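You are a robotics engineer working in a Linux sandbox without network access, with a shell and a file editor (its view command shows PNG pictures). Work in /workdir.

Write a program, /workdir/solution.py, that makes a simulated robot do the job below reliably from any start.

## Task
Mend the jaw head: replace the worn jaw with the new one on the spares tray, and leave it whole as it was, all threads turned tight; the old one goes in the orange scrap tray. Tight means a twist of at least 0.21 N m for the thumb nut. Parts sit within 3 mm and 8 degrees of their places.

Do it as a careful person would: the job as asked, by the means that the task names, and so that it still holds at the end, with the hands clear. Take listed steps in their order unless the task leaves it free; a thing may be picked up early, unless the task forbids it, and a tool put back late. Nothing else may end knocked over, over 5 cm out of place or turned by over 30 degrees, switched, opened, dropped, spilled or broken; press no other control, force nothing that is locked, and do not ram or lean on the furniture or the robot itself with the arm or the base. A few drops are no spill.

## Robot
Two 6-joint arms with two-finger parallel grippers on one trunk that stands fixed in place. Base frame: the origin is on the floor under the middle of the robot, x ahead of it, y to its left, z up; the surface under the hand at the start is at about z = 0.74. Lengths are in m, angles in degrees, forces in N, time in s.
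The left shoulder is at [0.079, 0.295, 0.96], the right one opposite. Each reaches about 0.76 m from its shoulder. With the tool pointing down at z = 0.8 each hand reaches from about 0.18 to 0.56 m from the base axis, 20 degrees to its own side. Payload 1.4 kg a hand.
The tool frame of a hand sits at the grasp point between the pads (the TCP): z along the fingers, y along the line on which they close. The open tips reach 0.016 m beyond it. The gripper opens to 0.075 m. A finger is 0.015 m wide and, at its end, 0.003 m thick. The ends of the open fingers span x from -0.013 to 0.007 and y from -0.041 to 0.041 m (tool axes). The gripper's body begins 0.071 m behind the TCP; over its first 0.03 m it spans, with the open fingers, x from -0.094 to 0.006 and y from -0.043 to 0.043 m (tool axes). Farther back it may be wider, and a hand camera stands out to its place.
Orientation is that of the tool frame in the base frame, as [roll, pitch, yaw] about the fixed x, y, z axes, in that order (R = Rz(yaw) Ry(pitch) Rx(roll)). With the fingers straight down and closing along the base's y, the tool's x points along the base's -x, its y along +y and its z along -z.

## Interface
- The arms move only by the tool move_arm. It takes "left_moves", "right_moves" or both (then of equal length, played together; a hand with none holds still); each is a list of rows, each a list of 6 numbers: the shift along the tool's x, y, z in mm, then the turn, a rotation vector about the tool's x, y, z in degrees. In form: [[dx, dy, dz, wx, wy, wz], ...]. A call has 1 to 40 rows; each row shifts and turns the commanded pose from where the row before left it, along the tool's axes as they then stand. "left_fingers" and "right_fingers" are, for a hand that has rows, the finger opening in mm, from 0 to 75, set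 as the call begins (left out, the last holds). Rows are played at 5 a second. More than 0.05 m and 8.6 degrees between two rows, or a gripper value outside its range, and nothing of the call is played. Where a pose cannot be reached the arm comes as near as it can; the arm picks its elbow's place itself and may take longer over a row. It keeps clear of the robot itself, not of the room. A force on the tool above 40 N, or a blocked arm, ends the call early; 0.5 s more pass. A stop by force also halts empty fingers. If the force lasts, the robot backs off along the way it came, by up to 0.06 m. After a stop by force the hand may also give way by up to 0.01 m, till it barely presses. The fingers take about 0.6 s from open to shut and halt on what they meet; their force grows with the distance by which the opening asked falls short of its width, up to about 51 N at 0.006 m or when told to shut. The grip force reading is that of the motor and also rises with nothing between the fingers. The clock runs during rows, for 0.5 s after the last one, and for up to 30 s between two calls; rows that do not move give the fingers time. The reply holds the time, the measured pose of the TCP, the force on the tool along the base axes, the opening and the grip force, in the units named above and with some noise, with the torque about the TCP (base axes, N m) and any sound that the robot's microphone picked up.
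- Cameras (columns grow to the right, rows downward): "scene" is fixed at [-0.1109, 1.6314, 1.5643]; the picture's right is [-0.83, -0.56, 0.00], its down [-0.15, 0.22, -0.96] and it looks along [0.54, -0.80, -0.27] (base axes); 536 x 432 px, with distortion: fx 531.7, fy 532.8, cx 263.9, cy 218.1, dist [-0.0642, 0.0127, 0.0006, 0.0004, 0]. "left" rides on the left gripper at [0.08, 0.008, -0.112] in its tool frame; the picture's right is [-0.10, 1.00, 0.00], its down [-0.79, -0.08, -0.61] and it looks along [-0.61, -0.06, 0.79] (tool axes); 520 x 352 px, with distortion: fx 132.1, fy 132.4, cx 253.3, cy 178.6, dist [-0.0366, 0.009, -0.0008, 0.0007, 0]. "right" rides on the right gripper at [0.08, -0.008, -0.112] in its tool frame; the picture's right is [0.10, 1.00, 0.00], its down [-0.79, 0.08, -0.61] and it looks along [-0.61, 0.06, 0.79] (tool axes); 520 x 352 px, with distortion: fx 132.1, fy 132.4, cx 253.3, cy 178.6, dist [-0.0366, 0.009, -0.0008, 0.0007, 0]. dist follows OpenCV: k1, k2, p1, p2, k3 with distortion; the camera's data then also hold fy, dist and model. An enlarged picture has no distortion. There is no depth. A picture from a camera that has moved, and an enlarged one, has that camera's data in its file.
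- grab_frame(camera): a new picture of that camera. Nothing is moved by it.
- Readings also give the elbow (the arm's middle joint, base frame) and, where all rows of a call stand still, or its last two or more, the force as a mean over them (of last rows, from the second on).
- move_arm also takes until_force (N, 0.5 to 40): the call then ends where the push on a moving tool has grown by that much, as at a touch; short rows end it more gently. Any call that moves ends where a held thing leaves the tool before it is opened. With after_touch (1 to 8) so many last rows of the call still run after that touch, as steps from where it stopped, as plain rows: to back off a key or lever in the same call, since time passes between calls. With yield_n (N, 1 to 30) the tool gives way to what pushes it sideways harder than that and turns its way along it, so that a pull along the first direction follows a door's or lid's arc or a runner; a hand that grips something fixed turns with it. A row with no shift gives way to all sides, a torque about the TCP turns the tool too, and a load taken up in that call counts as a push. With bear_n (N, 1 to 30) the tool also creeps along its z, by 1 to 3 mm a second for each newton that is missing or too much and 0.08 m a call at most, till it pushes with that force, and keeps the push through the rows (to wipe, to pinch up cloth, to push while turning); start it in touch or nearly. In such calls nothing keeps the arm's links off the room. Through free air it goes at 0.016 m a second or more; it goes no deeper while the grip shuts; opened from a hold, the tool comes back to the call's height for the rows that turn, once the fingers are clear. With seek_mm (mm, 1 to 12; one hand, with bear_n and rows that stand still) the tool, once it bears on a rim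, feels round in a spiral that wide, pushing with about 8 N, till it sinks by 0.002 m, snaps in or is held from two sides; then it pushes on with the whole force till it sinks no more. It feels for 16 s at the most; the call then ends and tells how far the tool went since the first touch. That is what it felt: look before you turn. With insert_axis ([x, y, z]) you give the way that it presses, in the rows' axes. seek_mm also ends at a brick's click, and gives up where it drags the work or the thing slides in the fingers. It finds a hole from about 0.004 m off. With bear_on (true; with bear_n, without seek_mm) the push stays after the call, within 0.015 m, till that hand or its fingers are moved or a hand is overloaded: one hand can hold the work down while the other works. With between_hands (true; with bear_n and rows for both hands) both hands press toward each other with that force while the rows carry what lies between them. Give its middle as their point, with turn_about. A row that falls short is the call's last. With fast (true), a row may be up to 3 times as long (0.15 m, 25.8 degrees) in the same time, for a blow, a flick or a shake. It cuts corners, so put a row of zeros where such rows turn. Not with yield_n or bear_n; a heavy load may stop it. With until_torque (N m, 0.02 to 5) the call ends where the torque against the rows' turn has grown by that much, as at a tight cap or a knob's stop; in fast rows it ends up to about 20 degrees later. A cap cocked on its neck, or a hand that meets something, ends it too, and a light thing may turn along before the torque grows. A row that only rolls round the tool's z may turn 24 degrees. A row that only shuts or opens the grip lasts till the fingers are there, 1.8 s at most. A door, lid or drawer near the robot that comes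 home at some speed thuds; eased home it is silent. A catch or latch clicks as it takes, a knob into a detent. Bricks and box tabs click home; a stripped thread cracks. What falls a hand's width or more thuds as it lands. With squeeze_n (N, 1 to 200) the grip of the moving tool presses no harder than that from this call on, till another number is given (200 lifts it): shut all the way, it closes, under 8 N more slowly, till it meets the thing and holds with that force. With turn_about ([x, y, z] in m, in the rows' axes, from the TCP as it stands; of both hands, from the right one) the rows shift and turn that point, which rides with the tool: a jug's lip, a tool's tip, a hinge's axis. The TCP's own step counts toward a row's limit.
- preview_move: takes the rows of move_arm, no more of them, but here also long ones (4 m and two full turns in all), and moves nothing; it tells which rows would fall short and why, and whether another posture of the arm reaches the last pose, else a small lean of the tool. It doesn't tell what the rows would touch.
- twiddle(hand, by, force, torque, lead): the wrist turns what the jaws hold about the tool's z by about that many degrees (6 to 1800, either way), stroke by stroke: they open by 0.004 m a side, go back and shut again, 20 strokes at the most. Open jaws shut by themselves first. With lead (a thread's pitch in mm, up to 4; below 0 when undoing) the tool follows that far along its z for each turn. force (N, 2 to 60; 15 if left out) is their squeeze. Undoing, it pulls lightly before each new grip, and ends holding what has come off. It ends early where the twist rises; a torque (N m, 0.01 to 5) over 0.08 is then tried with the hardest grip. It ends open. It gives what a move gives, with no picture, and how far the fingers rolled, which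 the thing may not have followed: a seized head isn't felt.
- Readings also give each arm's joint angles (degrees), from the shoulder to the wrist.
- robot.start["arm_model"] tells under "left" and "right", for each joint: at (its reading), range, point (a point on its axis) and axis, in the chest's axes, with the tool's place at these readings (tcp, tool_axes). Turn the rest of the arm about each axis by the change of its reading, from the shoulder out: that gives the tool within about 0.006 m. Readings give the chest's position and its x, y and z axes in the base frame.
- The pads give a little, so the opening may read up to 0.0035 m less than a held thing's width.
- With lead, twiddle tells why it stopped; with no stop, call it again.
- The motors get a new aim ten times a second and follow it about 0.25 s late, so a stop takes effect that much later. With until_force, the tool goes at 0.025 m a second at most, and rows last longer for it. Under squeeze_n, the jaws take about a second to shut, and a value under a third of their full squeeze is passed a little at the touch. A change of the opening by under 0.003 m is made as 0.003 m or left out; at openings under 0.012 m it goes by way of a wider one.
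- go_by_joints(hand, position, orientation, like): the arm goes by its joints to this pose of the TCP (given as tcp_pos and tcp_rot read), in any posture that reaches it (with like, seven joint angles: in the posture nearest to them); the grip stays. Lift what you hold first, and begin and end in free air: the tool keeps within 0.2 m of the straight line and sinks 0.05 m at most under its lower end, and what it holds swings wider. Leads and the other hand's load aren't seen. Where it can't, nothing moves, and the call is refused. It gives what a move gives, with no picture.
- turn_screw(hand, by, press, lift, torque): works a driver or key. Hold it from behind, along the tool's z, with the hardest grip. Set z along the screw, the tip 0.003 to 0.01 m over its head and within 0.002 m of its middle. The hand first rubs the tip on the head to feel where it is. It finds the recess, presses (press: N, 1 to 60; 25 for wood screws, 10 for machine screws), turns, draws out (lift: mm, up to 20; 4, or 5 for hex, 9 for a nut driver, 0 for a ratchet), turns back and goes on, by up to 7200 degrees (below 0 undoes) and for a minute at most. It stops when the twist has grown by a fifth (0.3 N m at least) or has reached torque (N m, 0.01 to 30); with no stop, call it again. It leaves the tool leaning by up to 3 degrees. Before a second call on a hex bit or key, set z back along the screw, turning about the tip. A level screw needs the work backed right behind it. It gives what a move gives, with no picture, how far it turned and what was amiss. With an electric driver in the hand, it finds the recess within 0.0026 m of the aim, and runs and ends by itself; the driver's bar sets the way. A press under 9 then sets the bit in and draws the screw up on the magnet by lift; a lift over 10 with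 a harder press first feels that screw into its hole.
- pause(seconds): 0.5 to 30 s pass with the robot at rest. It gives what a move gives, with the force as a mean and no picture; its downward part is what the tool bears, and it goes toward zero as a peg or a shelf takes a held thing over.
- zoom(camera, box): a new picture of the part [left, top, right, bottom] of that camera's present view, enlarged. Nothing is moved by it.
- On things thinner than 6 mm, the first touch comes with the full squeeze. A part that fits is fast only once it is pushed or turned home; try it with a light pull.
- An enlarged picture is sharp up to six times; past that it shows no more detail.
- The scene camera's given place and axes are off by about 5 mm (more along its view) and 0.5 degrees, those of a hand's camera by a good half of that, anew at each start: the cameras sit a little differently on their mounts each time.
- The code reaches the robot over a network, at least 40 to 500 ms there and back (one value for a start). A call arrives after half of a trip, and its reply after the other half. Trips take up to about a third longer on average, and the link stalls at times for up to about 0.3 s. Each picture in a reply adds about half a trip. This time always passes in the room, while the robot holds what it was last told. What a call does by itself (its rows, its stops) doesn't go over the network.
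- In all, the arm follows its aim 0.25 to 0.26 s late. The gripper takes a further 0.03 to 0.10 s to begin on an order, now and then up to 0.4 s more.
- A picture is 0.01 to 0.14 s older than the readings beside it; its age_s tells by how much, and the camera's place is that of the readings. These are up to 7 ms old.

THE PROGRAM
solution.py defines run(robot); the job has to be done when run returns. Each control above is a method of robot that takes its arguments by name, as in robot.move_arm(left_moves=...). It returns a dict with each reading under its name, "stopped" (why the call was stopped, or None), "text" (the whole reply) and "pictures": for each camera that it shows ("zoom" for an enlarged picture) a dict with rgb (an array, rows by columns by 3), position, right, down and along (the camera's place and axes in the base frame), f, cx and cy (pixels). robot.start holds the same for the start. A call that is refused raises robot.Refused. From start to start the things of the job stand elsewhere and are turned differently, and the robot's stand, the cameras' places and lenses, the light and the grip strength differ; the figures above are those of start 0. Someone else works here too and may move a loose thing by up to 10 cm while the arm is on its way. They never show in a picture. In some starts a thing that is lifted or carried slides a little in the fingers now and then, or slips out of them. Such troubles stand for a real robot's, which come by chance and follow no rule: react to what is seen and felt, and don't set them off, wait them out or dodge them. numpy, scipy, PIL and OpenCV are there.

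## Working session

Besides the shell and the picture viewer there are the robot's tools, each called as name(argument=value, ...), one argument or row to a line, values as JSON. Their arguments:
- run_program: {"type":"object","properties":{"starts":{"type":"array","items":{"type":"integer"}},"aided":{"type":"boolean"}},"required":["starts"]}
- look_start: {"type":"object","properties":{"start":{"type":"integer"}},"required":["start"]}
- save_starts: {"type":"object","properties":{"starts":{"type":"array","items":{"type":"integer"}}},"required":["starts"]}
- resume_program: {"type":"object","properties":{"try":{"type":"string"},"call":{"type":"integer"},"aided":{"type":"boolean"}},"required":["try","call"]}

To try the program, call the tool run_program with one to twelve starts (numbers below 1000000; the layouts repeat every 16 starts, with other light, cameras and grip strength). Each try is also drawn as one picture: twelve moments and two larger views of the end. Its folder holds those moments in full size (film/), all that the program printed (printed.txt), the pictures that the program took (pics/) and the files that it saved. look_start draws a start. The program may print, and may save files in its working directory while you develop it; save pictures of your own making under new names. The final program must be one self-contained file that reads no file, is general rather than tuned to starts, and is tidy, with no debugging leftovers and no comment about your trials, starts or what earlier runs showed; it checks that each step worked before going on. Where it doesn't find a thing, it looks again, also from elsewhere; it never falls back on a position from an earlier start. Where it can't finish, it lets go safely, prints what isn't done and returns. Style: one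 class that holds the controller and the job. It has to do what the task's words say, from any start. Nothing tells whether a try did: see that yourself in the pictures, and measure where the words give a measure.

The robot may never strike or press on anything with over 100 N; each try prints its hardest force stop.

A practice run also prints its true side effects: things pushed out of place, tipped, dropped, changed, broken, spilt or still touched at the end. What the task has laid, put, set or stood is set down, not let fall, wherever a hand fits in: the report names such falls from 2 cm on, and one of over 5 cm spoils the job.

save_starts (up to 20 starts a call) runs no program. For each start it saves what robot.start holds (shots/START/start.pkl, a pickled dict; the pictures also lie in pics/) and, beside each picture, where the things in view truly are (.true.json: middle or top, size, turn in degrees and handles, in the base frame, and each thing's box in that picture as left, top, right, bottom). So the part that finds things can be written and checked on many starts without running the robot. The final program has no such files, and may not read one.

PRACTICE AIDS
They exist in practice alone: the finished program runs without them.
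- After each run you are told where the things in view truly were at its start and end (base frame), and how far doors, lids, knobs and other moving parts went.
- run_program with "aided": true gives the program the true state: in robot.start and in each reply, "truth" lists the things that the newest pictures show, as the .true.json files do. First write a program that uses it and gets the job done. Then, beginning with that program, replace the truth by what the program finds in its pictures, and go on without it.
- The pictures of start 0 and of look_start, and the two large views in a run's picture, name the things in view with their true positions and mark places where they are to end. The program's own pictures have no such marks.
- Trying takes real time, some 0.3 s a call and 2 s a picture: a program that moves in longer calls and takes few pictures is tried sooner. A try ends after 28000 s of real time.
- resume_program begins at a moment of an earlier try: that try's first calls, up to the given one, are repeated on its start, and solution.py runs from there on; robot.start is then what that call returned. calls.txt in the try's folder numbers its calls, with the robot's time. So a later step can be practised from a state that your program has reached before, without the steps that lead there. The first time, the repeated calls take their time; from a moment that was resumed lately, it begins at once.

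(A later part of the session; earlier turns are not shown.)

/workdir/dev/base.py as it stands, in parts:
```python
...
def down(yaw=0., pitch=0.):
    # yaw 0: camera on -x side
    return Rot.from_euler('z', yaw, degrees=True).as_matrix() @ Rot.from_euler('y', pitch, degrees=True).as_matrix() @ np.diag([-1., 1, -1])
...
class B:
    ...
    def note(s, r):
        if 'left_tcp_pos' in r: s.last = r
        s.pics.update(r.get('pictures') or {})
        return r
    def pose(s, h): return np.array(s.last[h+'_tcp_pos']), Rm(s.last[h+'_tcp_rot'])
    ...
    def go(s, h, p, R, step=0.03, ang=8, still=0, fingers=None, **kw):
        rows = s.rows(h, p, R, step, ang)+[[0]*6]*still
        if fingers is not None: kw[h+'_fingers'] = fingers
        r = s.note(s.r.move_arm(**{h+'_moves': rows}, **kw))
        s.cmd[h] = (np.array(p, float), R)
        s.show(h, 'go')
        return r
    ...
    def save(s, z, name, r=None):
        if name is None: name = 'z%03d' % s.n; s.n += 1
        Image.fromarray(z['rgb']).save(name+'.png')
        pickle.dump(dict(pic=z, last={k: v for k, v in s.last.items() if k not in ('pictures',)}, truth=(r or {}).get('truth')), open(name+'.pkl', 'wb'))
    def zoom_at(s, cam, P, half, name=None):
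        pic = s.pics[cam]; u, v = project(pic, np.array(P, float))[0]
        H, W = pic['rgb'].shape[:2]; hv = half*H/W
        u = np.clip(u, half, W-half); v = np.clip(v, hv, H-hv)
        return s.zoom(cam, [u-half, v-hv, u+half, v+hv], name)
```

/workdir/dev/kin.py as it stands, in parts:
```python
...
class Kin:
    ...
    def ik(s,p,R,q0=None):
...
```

```bash
cd /workdir; cat > /tmp/t.py <<'EOF'
import sys; sys.path.insert(0,'dev')
from kin import *; from base import *
d=pickle.load(open('shots/0/start.pkl','rb'))
K={h:Kin(d['arm_model'][h],np.array([0,0,0.96])) for h in ('left','right')}
np.set_printoptions(precision=0,suppress=True,linewidth=150)
def marg(h,p,R):
    k=K[h]
    q,e=k.ik(np.array(p),R)
    if e>1e-4: return -99,q
    return min((q-k.rng[:,0]).min(),(k.rng[:,1]-q).min()),q
for h,name,p,yaws in [('left','jaw y.13',[0.504,0.109,0.79],[45,-45,-135,135]),('left','jaw y.13 up',[0.504,0.109,0.86],[45,-45,-135]),('right','jaw y.13',[0.504,0.109,0.79],[45]),('right','jaw y.23',[0.504,0.209,0.79],[45]),
   ('left','jaw y.23',[0.504,0.209,0.79],[45,-45]),('right','jaw s3',[0.504,-0.209,0.79],[0,90,-90]),('left','nut far',[0.525,0.06,0.82],[-117,-87,-57,-27,3,33,63]),('right','scrap',[0.64,-0.17,0.78],[12,45]),('right','scrap',[0.64,-0.07,0.78],[22,45])]:
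    for y in yaws:
        print(h,name,y,[(t,round(marg(h,p,down(y,-t))[0])) for t in (0,10,20,30,40,50,60)])
EOF
python3 /tmp/t.py
```

```text
left jaw y.13 45 [(0, 24), (10, 32), (20, 38), (30, 44), (40, 45), (50, 39), (60, 29)]
left jaw y.13 -45 [(0, 13), (10, 37), (20, 55), (30, 72), (40, 68), (50, 58), (60, 48)]
left jaw y.13 -135 [(0, 11), (10, 8), (20, 3), (30, -2), (40, -99), (50, -99), (60, -99)]
left jaw y.13 135 [(0, -38), (10, -40), (20, -42), (30, -99), (40, -99), (50, -99), (60, -99)]
left jaw y.13 up 45 [(0, 10), (10, 19), (20, 26), (30, 32), (40, 37), (50, 39), (60, 29)]
left jaw y.13 up -45 [(0, -99), (10, 24), (20, 42), (30, 59), (40, 72), (50, 61), (60, 52)]
left jaw y.13 up -135 [(0, 11), (10, 8), (20, 1), (30, -99), (40, -99), (50, -99), (60, -99)]
right jaw y.13 45 [(0, -99), (10, -99), (20, -99), (30, 35), (40, 58), (50, 63), (60, 62)]
right jaw y.23 45 [(0, -99), (10, -99), (20, -99), (30, -99), (40, -99), (50, 40), (60, 50)]
left jaw y.23 45 [(0, 30), (10, 40), (20, 49), (30, 58), (40, 52), (50, 43), (60, 33)]
left jaw y.23 -45 [(0, 27), (10, 43), (20, 57), (30, 71), (40, 63), (50, 54), (60, 47)]
right jaw s3 0 [(0, 25), (10, 44), (20, 61), (30, 69), (40, 57), (50, 47), (60, 39)]
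right jaw s3 90 [(0, 33), (10, 37), (20, 38), (30, 35), (40, 31), (50, 26), (60, 20)]
right jaw s3 -90 [(0, 22), (10, 18), (20, 14), (30, 9), (40, 2), (50, -6), (60, -99)]
left nut far -117 [(0, 4), (10, 6), (20, 4), (30, -99), (40, -99), (50, -99), (60, -99)]
left nut far -87 [(0, -99), (10, 10), (20, 27), (30, 38), (40, 48), (50, 42), (60, 32)]
left nut far -57 [(0, -99), (10, 12), (20, 39), (30, 58), (40, 67), (50, 61), (60, 56)]
left nut far -27 [(0, -99), (10, 13), (20, 44), (30, 64), (40, 79), (50, 67), (60, 54)]
left nut far 3 [(0, -99), (10, 12), (20, 39), (30, 57), (40, 66), (50, 61), (60, 55)]
left nut far 33 [(0, -99), (10, 10), (20, 27), (30, 37), (40, 47), (50, 42), (60, 32)]
left nut far 63 [(0, 5), (10, 6), (20, 3), (30, -99), (40, -99), (50, -99), (60, -99)]
right scrap 12 [(0, -99), (10, -99), (20, -99), (30, 45), (40, 60), (50, 64), (60, 59)]
right scrap 45 [(0, -99), (10, -99), (20, -99), (30, 32), (40, 55), (50, 60), (60, 54)]
right scrap 22 [(0, -99), (10, -99), (20, -99), (30, -99), (40, 52), (50, 58), (60, 60)]
right scrap 45 [(0, -99), (10, -99), (20, -99), (30, -99), (40, 45), (50, 56), (60, 58)]
```

```bash
cd /workdir; cat dev/base.py > solution.py; cat >> solution.py <<'EOF'
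def run(robot):
    b = B(robot)
    b.go('right', [0.25, -0.30, 1.0], down(0))
    C = np.array([0.525, 0.13, 0.79])
    b.go('left', [0.42, 0.15, 0.95], down(0,-20))
    k=0
    for p, y, t in [([0.52,0.13,0.93],0,20),([0.56,0.13,0.90],0,30),([0.55,0.13,0.88],-20,20),([0.54,0.16,0.90],45,20),([0.53,0.10,0.90],-60,20),([0.52,0.09,0.90],-100,15),([0.50,0.19,0.90],80,10),([0.45,0.13,0.88],0,30),([0.43,0.13,0.84],0,40)]:
        r=b.go('left', p, down(y,-t), still=2)
        if 'out of reach' in r['text']: print('OOR', r['text'])
        b.note(robot.grab_frame(camera='left')); b.save(b.pics['left'],'W%d'%k)
        b.zoom_at('left', C, 100, 'A%d'%k)
        b.zoom_at('left', C+[0,0.06,0.02], 45, 'B%d'%k)
        b.zoom_at('left', C+[-0.03,0,0.01], 45, 'C%d'%k)
        b.zoom_at('left', C+[0,-0.06,0.02], 45, 'D%d'%k)
        k+=1
    b.go('left', [0.45,0.13,0.90], down(0,-20), still=2)
    for ax in range(3):
      for sg in (1,-1):
        for i in range(6):
            d=np.zeros(3); d[ax]=sg*0.001
            b.go('left', b.cmd['left'][0]+d, b.cmd['left'][1], still=1)
    # view the left fingers from the right hand
    b.go('left', [0.40,0.05,0.86], down(0,-20), still=2)
    b.go('right', [0.39,-0.06,0.86], down(80,-30), still=2)
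    b.note(robot.grab_frame(camera='right')); b.save(b.pics['right'],'WR')
    b.zoom_at('right', [0.40,0.05,0.89], 90, 'F0')
    b.go('right', [0.39,-0.03,0.93], down(80,-50), still=2)
    b.note(robot.grab_frame(camera='right')); 
    b.zoom_at('right', [0.40,0.05,0.89], 90, 'F1')
    for g in (75,50,30,15,0):
        b.go('left', [0.40,0.05,0.86], down(0,-20), still=4, fingers=g)
        b.note(robot.grab_frame(camera='left'))
        p,R=b.pose('left')
        b.zoom_at('left', p, 60, 'G%d'%g)
    b.zoom_at('right', [0.40,0.05,0.89], 90, 'F2')
EOF
```

```text
(no output)
```

run_program(
  starts=[8],
  aided=true,
)

```text
start 8: the program ran to its end; ended at 114 s after 116 calls; force stops 0; side effects: none; picture: runs/004_start8/film.png
truly, at the start (base frame, m): jaw middle [0.504, 0.151, 0.781], turned 135.0 degrees; jaw middle [0.493, -0.149, 0.765], turned -10.0 degrees; cam ring middle [0.508, 0.13, 0.812], turned -90.0 degrees; funnel bridge middle [0.525, 0.13, 0.82], turned -90.0 degrees; thumb nut middle [0.525, 0.2, 0.82], turned -90.0 degrees; thumb nut middle [0.525, 0.06, 0.82], turned -90.0 degrees; worn jaw middle [0.504, 0.109, 0.781], turned -135.0 degrees; orange scrap tray top [0.64, -0.17, 0.744], turned -90.0 degrees; spares tray middle [0.497, -0.149, 0.748], turned -100.0 degrees
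truly, at the end (base frame, m): jaw middle [0.546, 0.109, 0.781], turned -45.0 degrees; jaw middle [0.504, 0.151, 0.781], turned 135.0 degrees; jaw middle [0.493, -0.149, 0.765], turned -10.0 degrees; cam ring middle [0.508, 0.13, 0.812], turned -90.0 degrees; funnel bridge middle [0.525, 0.13, 0.82], turned -90.0 degrees; thumb nut middle [0.525, 0.2, 0.82], turned -90.0 degrees; thumb nut middle [0.525, 0.06, 0.82], turned -90.0 degrees; worn jaw middle [0.504, 0.109, 0.781], turned -135.0 degrees; orange scrap tray top [0.64, -0.17, 0.744], turned -90.0 degrees; spares tray middle [0.497, -0.149, 0.748], turned -100.0 degrees; scrap tray middle [0.64, -0.17, 0.755], turned -90.0 degrees; leaflet middle [0.76, 0.171, 0.873], turned -84.0 degrees
 0.1] F [-0.2, -0.6, -0.3] T [0.0, 0.01, -0.03] gap 0.075 0.0 stop None
go left t 84.8 cmd [0.45  0.13  0.905] err mm [ 0.8  2.3 -2.3] rot err [-0.1  0.1  0.1] F [0.0, 0.1, -0.6] T [0.01, 0.03, -0.02] gap 0.075 0.1 stop None
go left t 85.9 cmd [0.45  0.13  0.906] err mm [ 0.5  2.1 -2.7] rot err [-0.1  0.1  0.1] F [-0.5, 0.5, 0.4] T [0.01, -0.01, -0.04] gap 0.075 0.0 stop None
go left t 87.0 cmd [0.45  0.13  0.905] err mm [ 0.3  1.6 -1.7] rot err [-0.1  0.1  0.1] F [0.1, 0.1, 0.0] T [0.01, 0.03, -0.01] gap 0.075 0.0 stop None
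go left t 88.1 cmd [0.45  0.13  0.904] err mm [ 0.5  1.7 -0.7] rot err [-0.1  0.1  0.1] F [-0.1, 0.1, -0.4] T [0.02, 0.02, 0.02] gap 0.075 0.0 stop None
go left t 89.2 cmd [0.45  0.13  0.903] err mm [0.5 1.7 0.3] rot err [-0.1  0.1  0.1] F [-0.7, 1.0, 0.3] T [0.05, -0.01, 0.04] gap 0.075 0.0 stop None
go left t 90.3 cmd [0.45  0.13  0.902] err mm [0.9 1.6 1.3] rot err [-0.2 -0.   0. ] F [0.4, -0.5, 0.8] T [0.0, 0.01, 0.02] gap 0.075 0.0 stop None
go left t 91.4 cmd [0.45  0.13  0.901] err mm [0.5 1.4 1.2] rot err [-0.2 -0.   0. ] F [0.9, -0.3, 0.0] T [0.0, -0.01, -0.01] gap 0.075 0.0 stop None
go left t 92.6 cmd [0.45 0.13 0.9 ] err mm [1.4 1.4 2.2] rot err [-0.2 -0.2  0. ] F [-0.1, 0.4, -0.6] T [-0.01, 0.0, -0.01] gap 0.075 0.1 stop None
go left t 94.5 cmd [0.4  0.05 0.86] err mm [ 0.6 -1.   2.6] rot err [-0.7 -0.  -0.1] F [-0.6, -0.6, -0.2] T [0.02, 0.01, -0.02] gap 0.075 0.1 stop None
go right t 97.8 cmd [ 0.39 -0.06  0.86] err mm [-3.  -5.3  0.8] rot err [-0.4  0.5 -0.9] F [-1.1, 0.4, -0.2] T [0.0, 0.02, 0.01] gap 0.075 0.1 stop None
go right t 100.0 cmd [ 0.39 -0.03  0.93] err mm [ 0.9 -3.6 -9.3] rot err [-2.3  0.7  0.2] F [-0.3, 0.0, -0.2] T [-0.03, -0.01, 0.02] gap 0.075 0.1 stop None
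go left t 102.5 cmd [0.4  0.05 0.86] err mm [ 0.5 -1.   2.4] rot err [-0.6 -0.  -0.2] F [0.6, -0.5, 0.8] T [-0.01, 0.01, -0.05] gap 0.075 0.0 stop None
go left t 105.1 cmd [0.4  0.05 0.86] err mm [ 0.4 -0.8  1. ] rot err [-0.4 -0.   0.2] F [0.2, 0.2, -0.4] T [-0.02, -0.03, -0.05] gap 0.0499 0.0 stop None
go left t 107.7 cmd [0.4  0.05 0.86] err mm [ 0.8 -0.8  1. ] rot err [-0.5 -0.   0.1] F [-0.4, 0.4, 0.5] T [-0.01, 0.02, 0.03] gap 0.0301 0.1 stop None
go left t 110.4 cmd [0.4  0.05 0.86] err mm [ 0.3 -0.5  1. ] rot err [-0.2 -0.   0.1] F [-0.2, 0.7, -0.1] T [0.0, -0.03, 0.01] gap 0.0149 0.0 stop None
go left t 113.1 cmd [0.4  0.05 0.86] err mm [ 0.4 -0.5  1. ] rot err [-0.2 -0.   0.1] F [0.1, 0.5, 0.0] T [0.0, 0.01, -0.03] gap 0.0 38.7 stop None
```

```bash
cd /workdir/runs/004_start8; cut -c1-130 printed.txt | head -50; python3 -c "
from PIL import Image
def sheet(names,out,c=3):
    r=(len(names)+c-1)//c
    W=Image.new('RGB',(520*c,352*r))
    for j,n in enumerate(names): W.paste(Image.open(n+'.png'),((j%c)*520,(j//c)*352))
    W.save(out)
sheet(['A%d'%k for k in range(9)],'/tmp/a.png')
sheet(['F0','F1','F2','G75','G50','G30','G15','G0','W1'],'/tmp/b.png')
"
```

```text
go right t 2.5 cmd [ 0.25 -0.3   1.  ] err mm [2.6 1.1 0.9] rot err [-0.3  0.  -0.1] F [0.4, -0.4, -0.9] T [0.03, -0.02, 0.03] gap
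go left t 6.0 cmd [0.42 0.15 0.95] err mm [-1.3  4.1 -1.1] rot err [0.  0.4 0. ] F [-1.1, 0.3, -1.1] T [0.06, 0.02, -0.03] gap 0.0
go left t 7.9 cmd [0.52 0.13 0.93] err mm [-0.9  0.4  0.7] rot err [ 0.1 -0.2  0.2] F [-2.2, 0.1, -0.8] T [0.02, 0.01, 0.03] gap 0
go left t 11.6 cmd [0.56 0.13 0.9 ] err mm [ 1.5 -1.5  3.3] rot err [-0.4 -0.1  0. ] F [0.3, 0.2, -0.1] T [-0.02, -0.01, 0.0] gap 
go left t 15.6 cmd [0.55 0.13 0.88] err mm [-0.3  0.3  3. ] rot err [-0.1 -0.4  0.5] F [-0.8, 0.2, -0.2] T [-0.02, 0.01, 0.01] gap
go left t 20.8 cmd [0.54 0.16 0.9 ] err mm [-0.1 -1.3  1.3] rot err [-0.5 -0.3 -0.3] F [-0.1, 0.0, 0.3] T [-0.03, 0.0, 0.0] gap 0.
go left t 26.9 cmd [0.53 0.1  0.9 ] err mm [1.3 3.1 2. ] rot err [ 0.1 -0.5  0.8] F [-0.6, -0.1, -0.2] T [-0.02, -0.01, 0.01] gap 
go left t 31.5 cmd [0.52 0.09 0.9 ] err mm [1.3 1.4 2.5] rot err [-0.3 -0.7  0.5] F [-0.2, 0.1, -1.2] T [0.02, 0.0, -0.04] gap 0.0
go left t 39.5 cmd [0.5  0.19 0.9 ] err mm [ 1.6 -2.1 -2. ] rot err [-0.2 -0.1 -0.3] F [1.2, 0.2, 0.0] T [0.03, -0.02, 0.01] gap 0
go left t 44.9 cmd [0.45 0.13 0.88] err mm [ 0.5  2.4 -2.5] rot err [-0.1  0.3  0.5] F [-0.8, 0.2, -0.5] T [0.01, -0.02, 0.01] gap
go left t 48.6 cmd [0.43 0.13 0.84] err mm [ 1.1  0.7 -0.2] rot err [-0.2  0.4 -0. ] F [-0.1, 0.1, 0.5] T [0.0, 0.02, 0.03] gap 0.
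go left t 52.4 cmd [0.45 0.13 0.9 ] err mm [ 0.6 -0.4  2.7] rot err [-0.2 -0.4  0. ] F [-1.1, 1.1, 0.1] T [0.0, -0.01, 0.01] gap 0
go left t 53.6 cmd [0.451 0.13  0.9  ] err mm [ 0.7 -0.6  2.7] rot err [-0.2 -0.4  0. ] F [-0.5, 0.7, 0.1] T [0.01, 0.01, -0.04] g
go left t 54.7 cmd [0.452 0.13  0.9  ] err mm [ 0.4 -0.4  2. ] rot err [-0.2 -0.3  0.1] F [-0.1, 0.7, -0.9] T [-0.01, 0.03, -0.02]
go left t 55.8 cmd [0.453 0.13  0.9  ] err mm [ 0.3 -0.5  1.8] rot err [-0.2 -0.4  0.1] F [-1.3, -0.4, 0.4] T [-0.01, -0.04, -0.05
go left t 56.9 cmd [0.454 0.13  0.9  ] err mm [-0.6 -0.5  1.9] rot err [-0.2 -0.4  0.1] F [-2.1, 0.7, 0.5] T [0.0, -0.03, 0.0] gap
go left t 58.1 cmd [0.455 0.13  0.9  ] err mm [-0.5  0.1  1.1] rot err [-0.2 -0.3  0.1] F [-1.2, 0.2, -0.2] T [0.03, 0.02, -0.02] 
go left t 59.2 cmd [0.456 0.13  0.9  ] err mm [-0.5 -0.1  0.9] rot err [-0.2 -0.3  0.1] F [-0.1, 0.5, -1.1] T [-0.03, -0.03, 0.0] 
go left t 60.3 cmd [0.455 0.13  0.9  ] err mm [ 0.5 -0.1  0.9] rot err [-0.2 -0.3  0.1] F [0.1, 0.1, -0.3] T [0.0, -0.05, 0.02] ga
go left t 61.4 cmd [0.454 0.13  0.9  ] err mm [ 1.1 -0.4  0.9] rot err [-0.1 -0.3  0.2] F [-1.0, 0.5, 0.2] T [0.03, -0.03, -0.04] 
go left t 62.5 cmd [0.453 0.13  0.9  ] err mm [ 2.2 -0.1  0.9] rot err [-0.1 -0.3  0.2] F [-1.0, -0.5, 0.1] T [-0.02, -0.05, 0.01]
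go left t 63.7 cmd [0.452 0.13  0.9  ] err mm [ 2.2  0.3 -0.3] rot err [-0.1 -0.1  0.2] F [0.4, -0.6, 0.3] T [0.03, -0.01, 0.04] g
go left t 64.8 cmd [0.451 0.13  0.9  ] err mm [ 1.6  0.5 -1.1] rot err [-0.   0.1  0.1] F [-0.4, 0.2, 0.2] T [0.0, -0.01, 0.0] gap
go left t 65.9 cmd [0.45 0.13 0.9 ] err mm [ 0.9  1.  -1.8] rot err [0.1 0.2 0. ] F [-0.3, -0.3, 0.1] T [0.02, 0.02, 0.0] gap 0.07
go left t 67.0 cmd [0.45  0.131 0.9  ] err mm [ 0.6  0.9 -2.5] rot err [0.1 0.2 0.1] F [0.5, -0.1, 0.5] T [0.02, 0.02, -0.02] gap 
go left t 68.1 cmd [0.45  0.132 0.9  ] err mm [ 0.1  0.6 -2.3] rot err [0.1 0.3 0.1] F [0.7, -0.3, -0.3] T [-0.02, 0.01, 0.03] gap
go left t 69.2 cmd [0.45  0.133 0.9  ] err mm [ 0.3  0.4 -2.5] rot err [0.1 0.3 0.1] F [0.4, -0.7, -0.7] T [0.02, 0.02, 0.01] gap 
go left t 70.3 cmd [0.45  0.134 0.9  ] err mm [ 0.5  0.7 -1.4] rot err [-0.   0.2  0.1] F [0.0, -0.6, 0.4] T [0.01, 0.02, -0.01] g
go left t 71.5 cmd [0.45  0.135 0.9  ] err mm [ 0.5 -0.3 -1.4] rot err [-0.   0.2  0.1] F [0.3, 0.8, -0.1] T [0.01, 0.0, 0.01] gap
go left t 72.6 cmd [0.45  0.136 0.9  ] err mm [ 0.9  0.  -1.1] rot err [-0.   0.2  0.2] F [0.3, -0.2, 0.2] T [-0.02, -0.02, 0.06] 
go left t 73.7 cmd [0.45  0.135 0.9  ] err mm [ 0.7  0.6 -1.3] rot err [-0.   0.2  0.1] F [0.2, -0.9, 0.0] T [-0.01, 0.0, -0.02] g
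go left t 74.8 cmd [0.45  0.134 0.9  ] err mm [ 0.6  1.4 -1.3] rot err [-0.   0.1  0.1] F [0.1, 0.2, -0.2] T [0.06, 0.02, -0.01] g
go left t 75.9 cmd [0.45  0.133 0.9  ] err mm [ 0.5  2.  -1.4] rot err [-0.   0.2  0.1] F [-0.8, 0.7, -1.3] T [-0.03, -0.04, 0.01]
go left t 77.0 cmd [0.45  0.132 0.9  ] err mm [ 0.6  3.1 -1.2] rot err [-0.   0.1  0.1] F [-1.1, -0.4, 0.7] T [0.01, -0.02, 0.0] g
go left t 78.1 cmd [0.45  0.131 0.9  ] err mm [ 1.   3.  -0.2] rot err [-0.  0. -0.] F [-0.8, 0.1, -0.6] T [-0.01, -0.03, 0.0] gap
go left t 79.2 cmd [0.45 0.13 0.9 ] err mm [ 0.9  3.7 -0.2] rot err [-0.1 -0.  -0. ] F [-0.8, -0.2, -0.7] T [-0.03, 0.01, -0.01] g
go left t 80.4 cmd [0.45  0.13  0.901] err mm [1.7 2.9 0.6] rot err [-0.2 -0.2  0. ] F [1.2, -0.2, 0.8] T [0.03, 0.01, 0.0] gap 0.
go left t 81.5 cmd [0.45  0.13  0.902] err mm [ 1.   2.4 -0.5] rot err [-0.1 -0.  -0. ] F [-0.8, -0.1, -0.6] T [-0.03, 0.01, -0.01
go left t 82.6 cmd [0.45  0.13  0.903] err mm [ 1.   2.4 -1.5] rot err [-0.1 -0.  -0. ] F [-0.5, 0.3, 0.5] T [0.02, -0.01, 0.02] g
go left t 83.7 cmd [0.45  0.13  0.904] err mm [ 0.7  2.4 -1.8] rot err [-0.1  0.1  0.1] F [-0.2, -0.6, -0.3] T [0.0, 0.01, -0.03] 
go left t 84.8 cmd [0.45  0.13  0.905] err mm [ 0.8  2.3 -2.3] rot err [-0.1  0.1  0.1] F [0.0, 0.1, -0.6] T [0.01, 0.03, -0.02] g
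go left t 85.9 cmd [0.45  0.13  0.906] err mm [ 0.5  2.1 -2.7] rot err [-0.1  0.1  0.1] F [-0.5, 0.5, 0.4] T [0.01, -0.01, -0.04] 
go left t 87.0 cmd [0.45  0.13  0.905] err mm [ 0.3  1.6 -1.7] rot err [-0.1  0.1  0.1] F [0.1, 0.1, 0.0] T [0.01, 0.03, -0.01] ga
go left t 88.1 cmd [0.45  0.13  0.904] err mm [ 0.5  1.7 -0.7] rot err [-0.1  0.1  0.1] F [-0.1, 0.1, -0.4] T [0.02, 0.02, 0.02] g
go left t 89.2 cmd [0.45  0.13  0.903] err mm [0.5 1.7 0.3] rot err [-0.1  0.1  0.1] F [-0.7, 1.0, 0.3] T [0.05, -0.01, 0.04] gap 
go left t 90.3 cmd [0.45  0.13  0.902] err mm [0.9 1.6 1.3] rot err [-0.2 -0.   0. ] F [0.4, -0.5, 0.8] T [0.0, 0.01, 0.02] gap 0.
go left t 91.4 cmd [0.45  0.13  0.901] err mm [0.5 1.4 1.2] rot err [-0.2 -0.   0. ] F [0.9, -0.3, 0.0] T [0.0, -0.01, -0.01] gap 
go left t 92.6 cmd [0.45 0.13 0.9 ] err mm [1.4 1.4 2.2] rot err [-0.2 -0.2  0. ] F [-0.1, 0.4, -0.6] T [-0.01, 0.0, -0.01] gap 0.
go left t 94.5 cmd [0.4  0.05 0.86] err mm [ 0.6 -1.   2.6] rot err [-0.7 -0.  -0.1] F [-0.6, -0.6, -0.2] T [0.02, 0.01, -0.02] ga
go right t 97.8 cmd [ 0.39 -0.06  0.86] err mm [-3.  -5.3  0.8] rot err [-0.4  0.5 -0.9] F [-1.1, 0.4, -0.2] T [0.0, 0.02, 0.01] g
```

View /tmp/a.png

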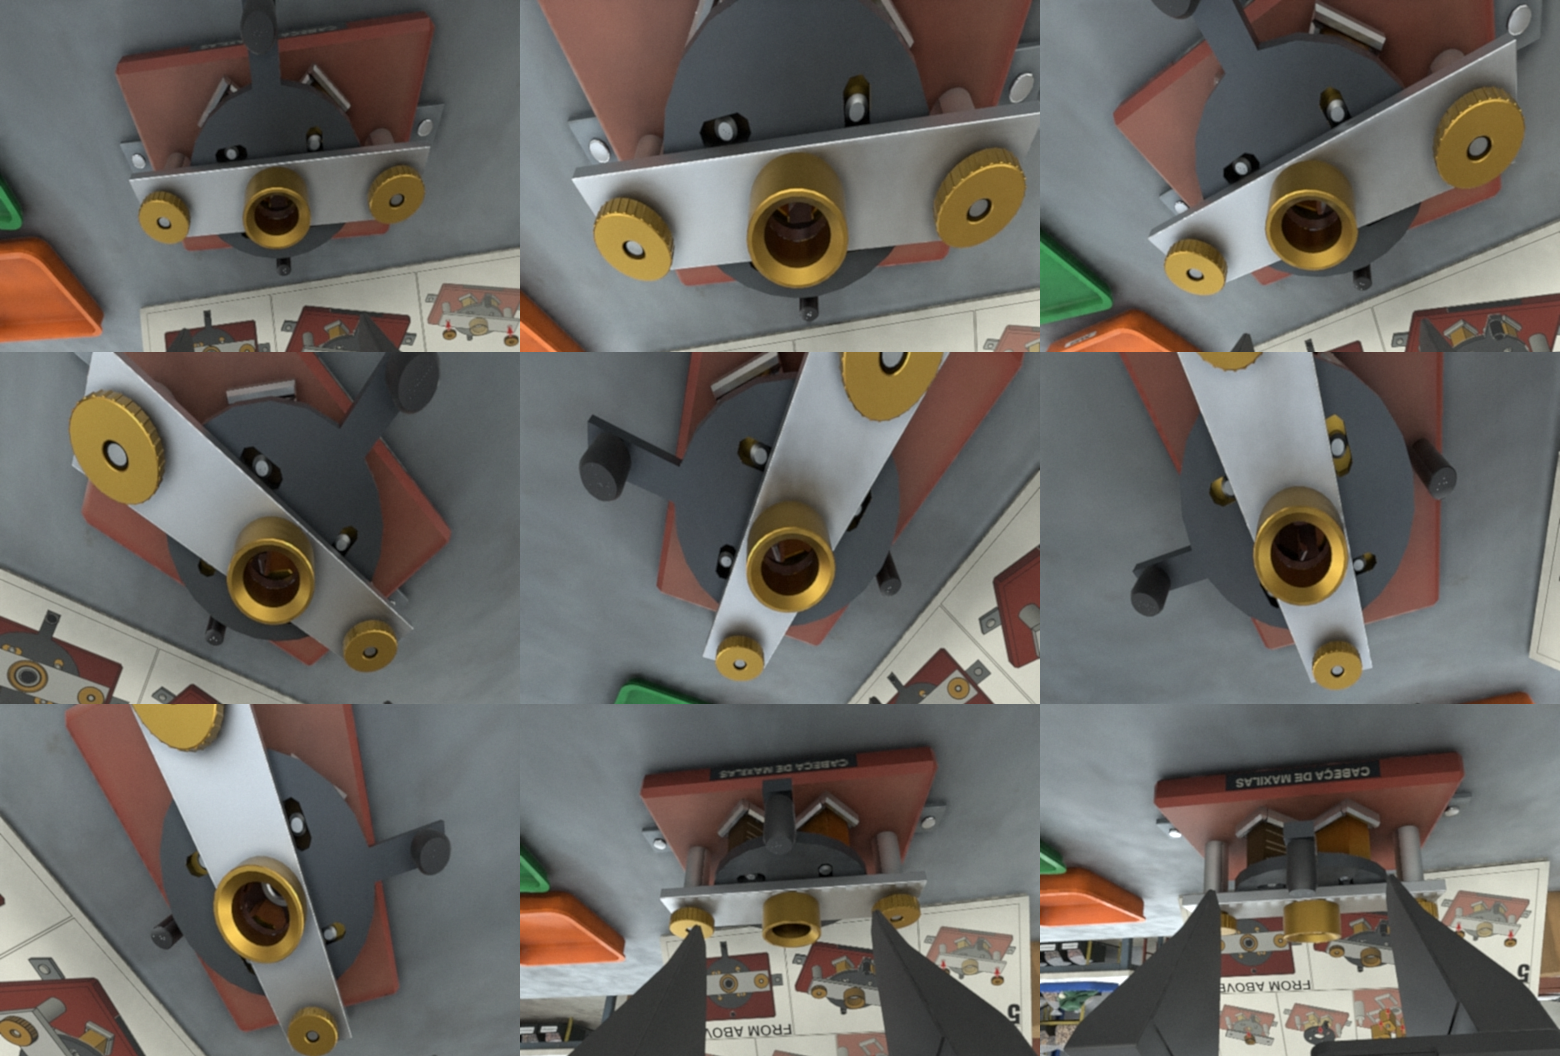

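View /tmp/b.png

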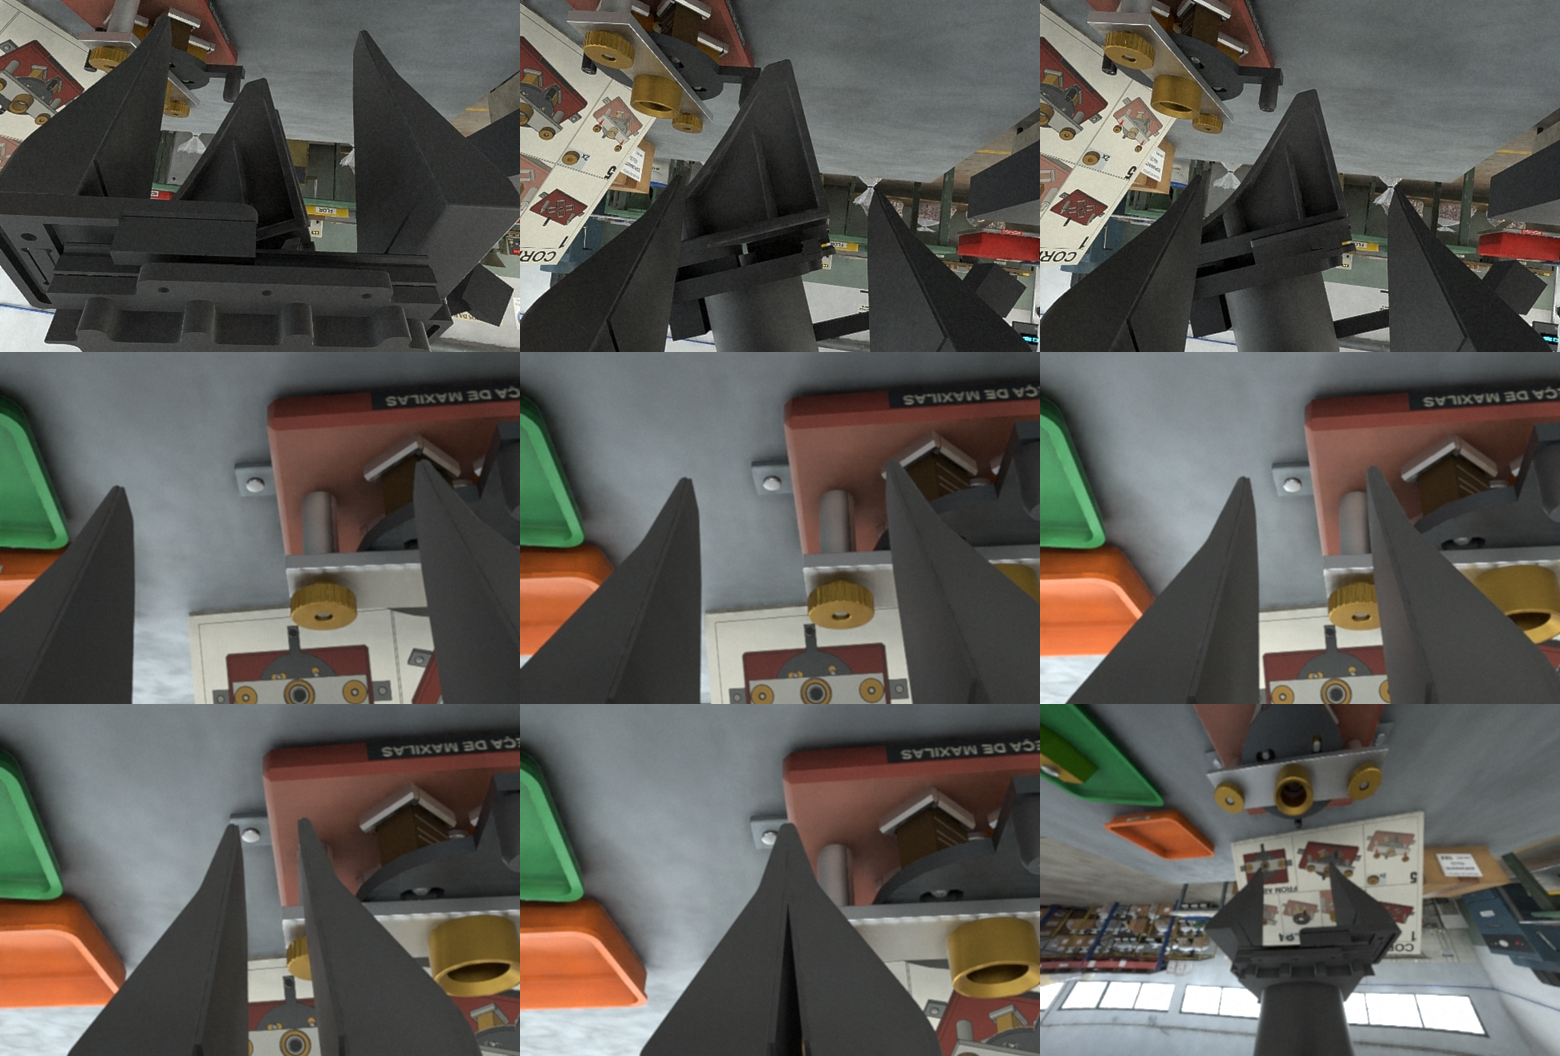

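```bash
cd /workdir; cat > dev/sheet.py <<'EOF'
import sys
from PIL import Image
def sheet(names,out,c=3,scale=1.0):
    ims=[Image.open(n) if isinstance(n,str) else Image.fromarray(n) for n in names]
    w=int(max(i.size[0] for i in ims)*scale); h=int(max(i.size[1] for i in ims)*scale)
    r=(len(ims)+c-1)//c
    W=Image.new('RGB',(w*c,h*r))
    for j,i in enumerate(ims): W.paste(i.resize((int(i.size[0]*scale),int(i.size[1]*scale)),Image.LANCZOS),((j%c)*w,(j//c)*h))
    W.save(out)
if __name__=='__main__':
    sheet(sys.argv[4:],sys.argv[1],int(sys.argv[2]),float(sys.argv[3]))
EOF
cd runs/004_start8; python3 ../../dev/sheet.py /tmp/a.png 3 1.0 B0.png C0.png D1.png B7.png C7.png D7.png B8.png C8.png C5.png
```

```text
(no output)
```

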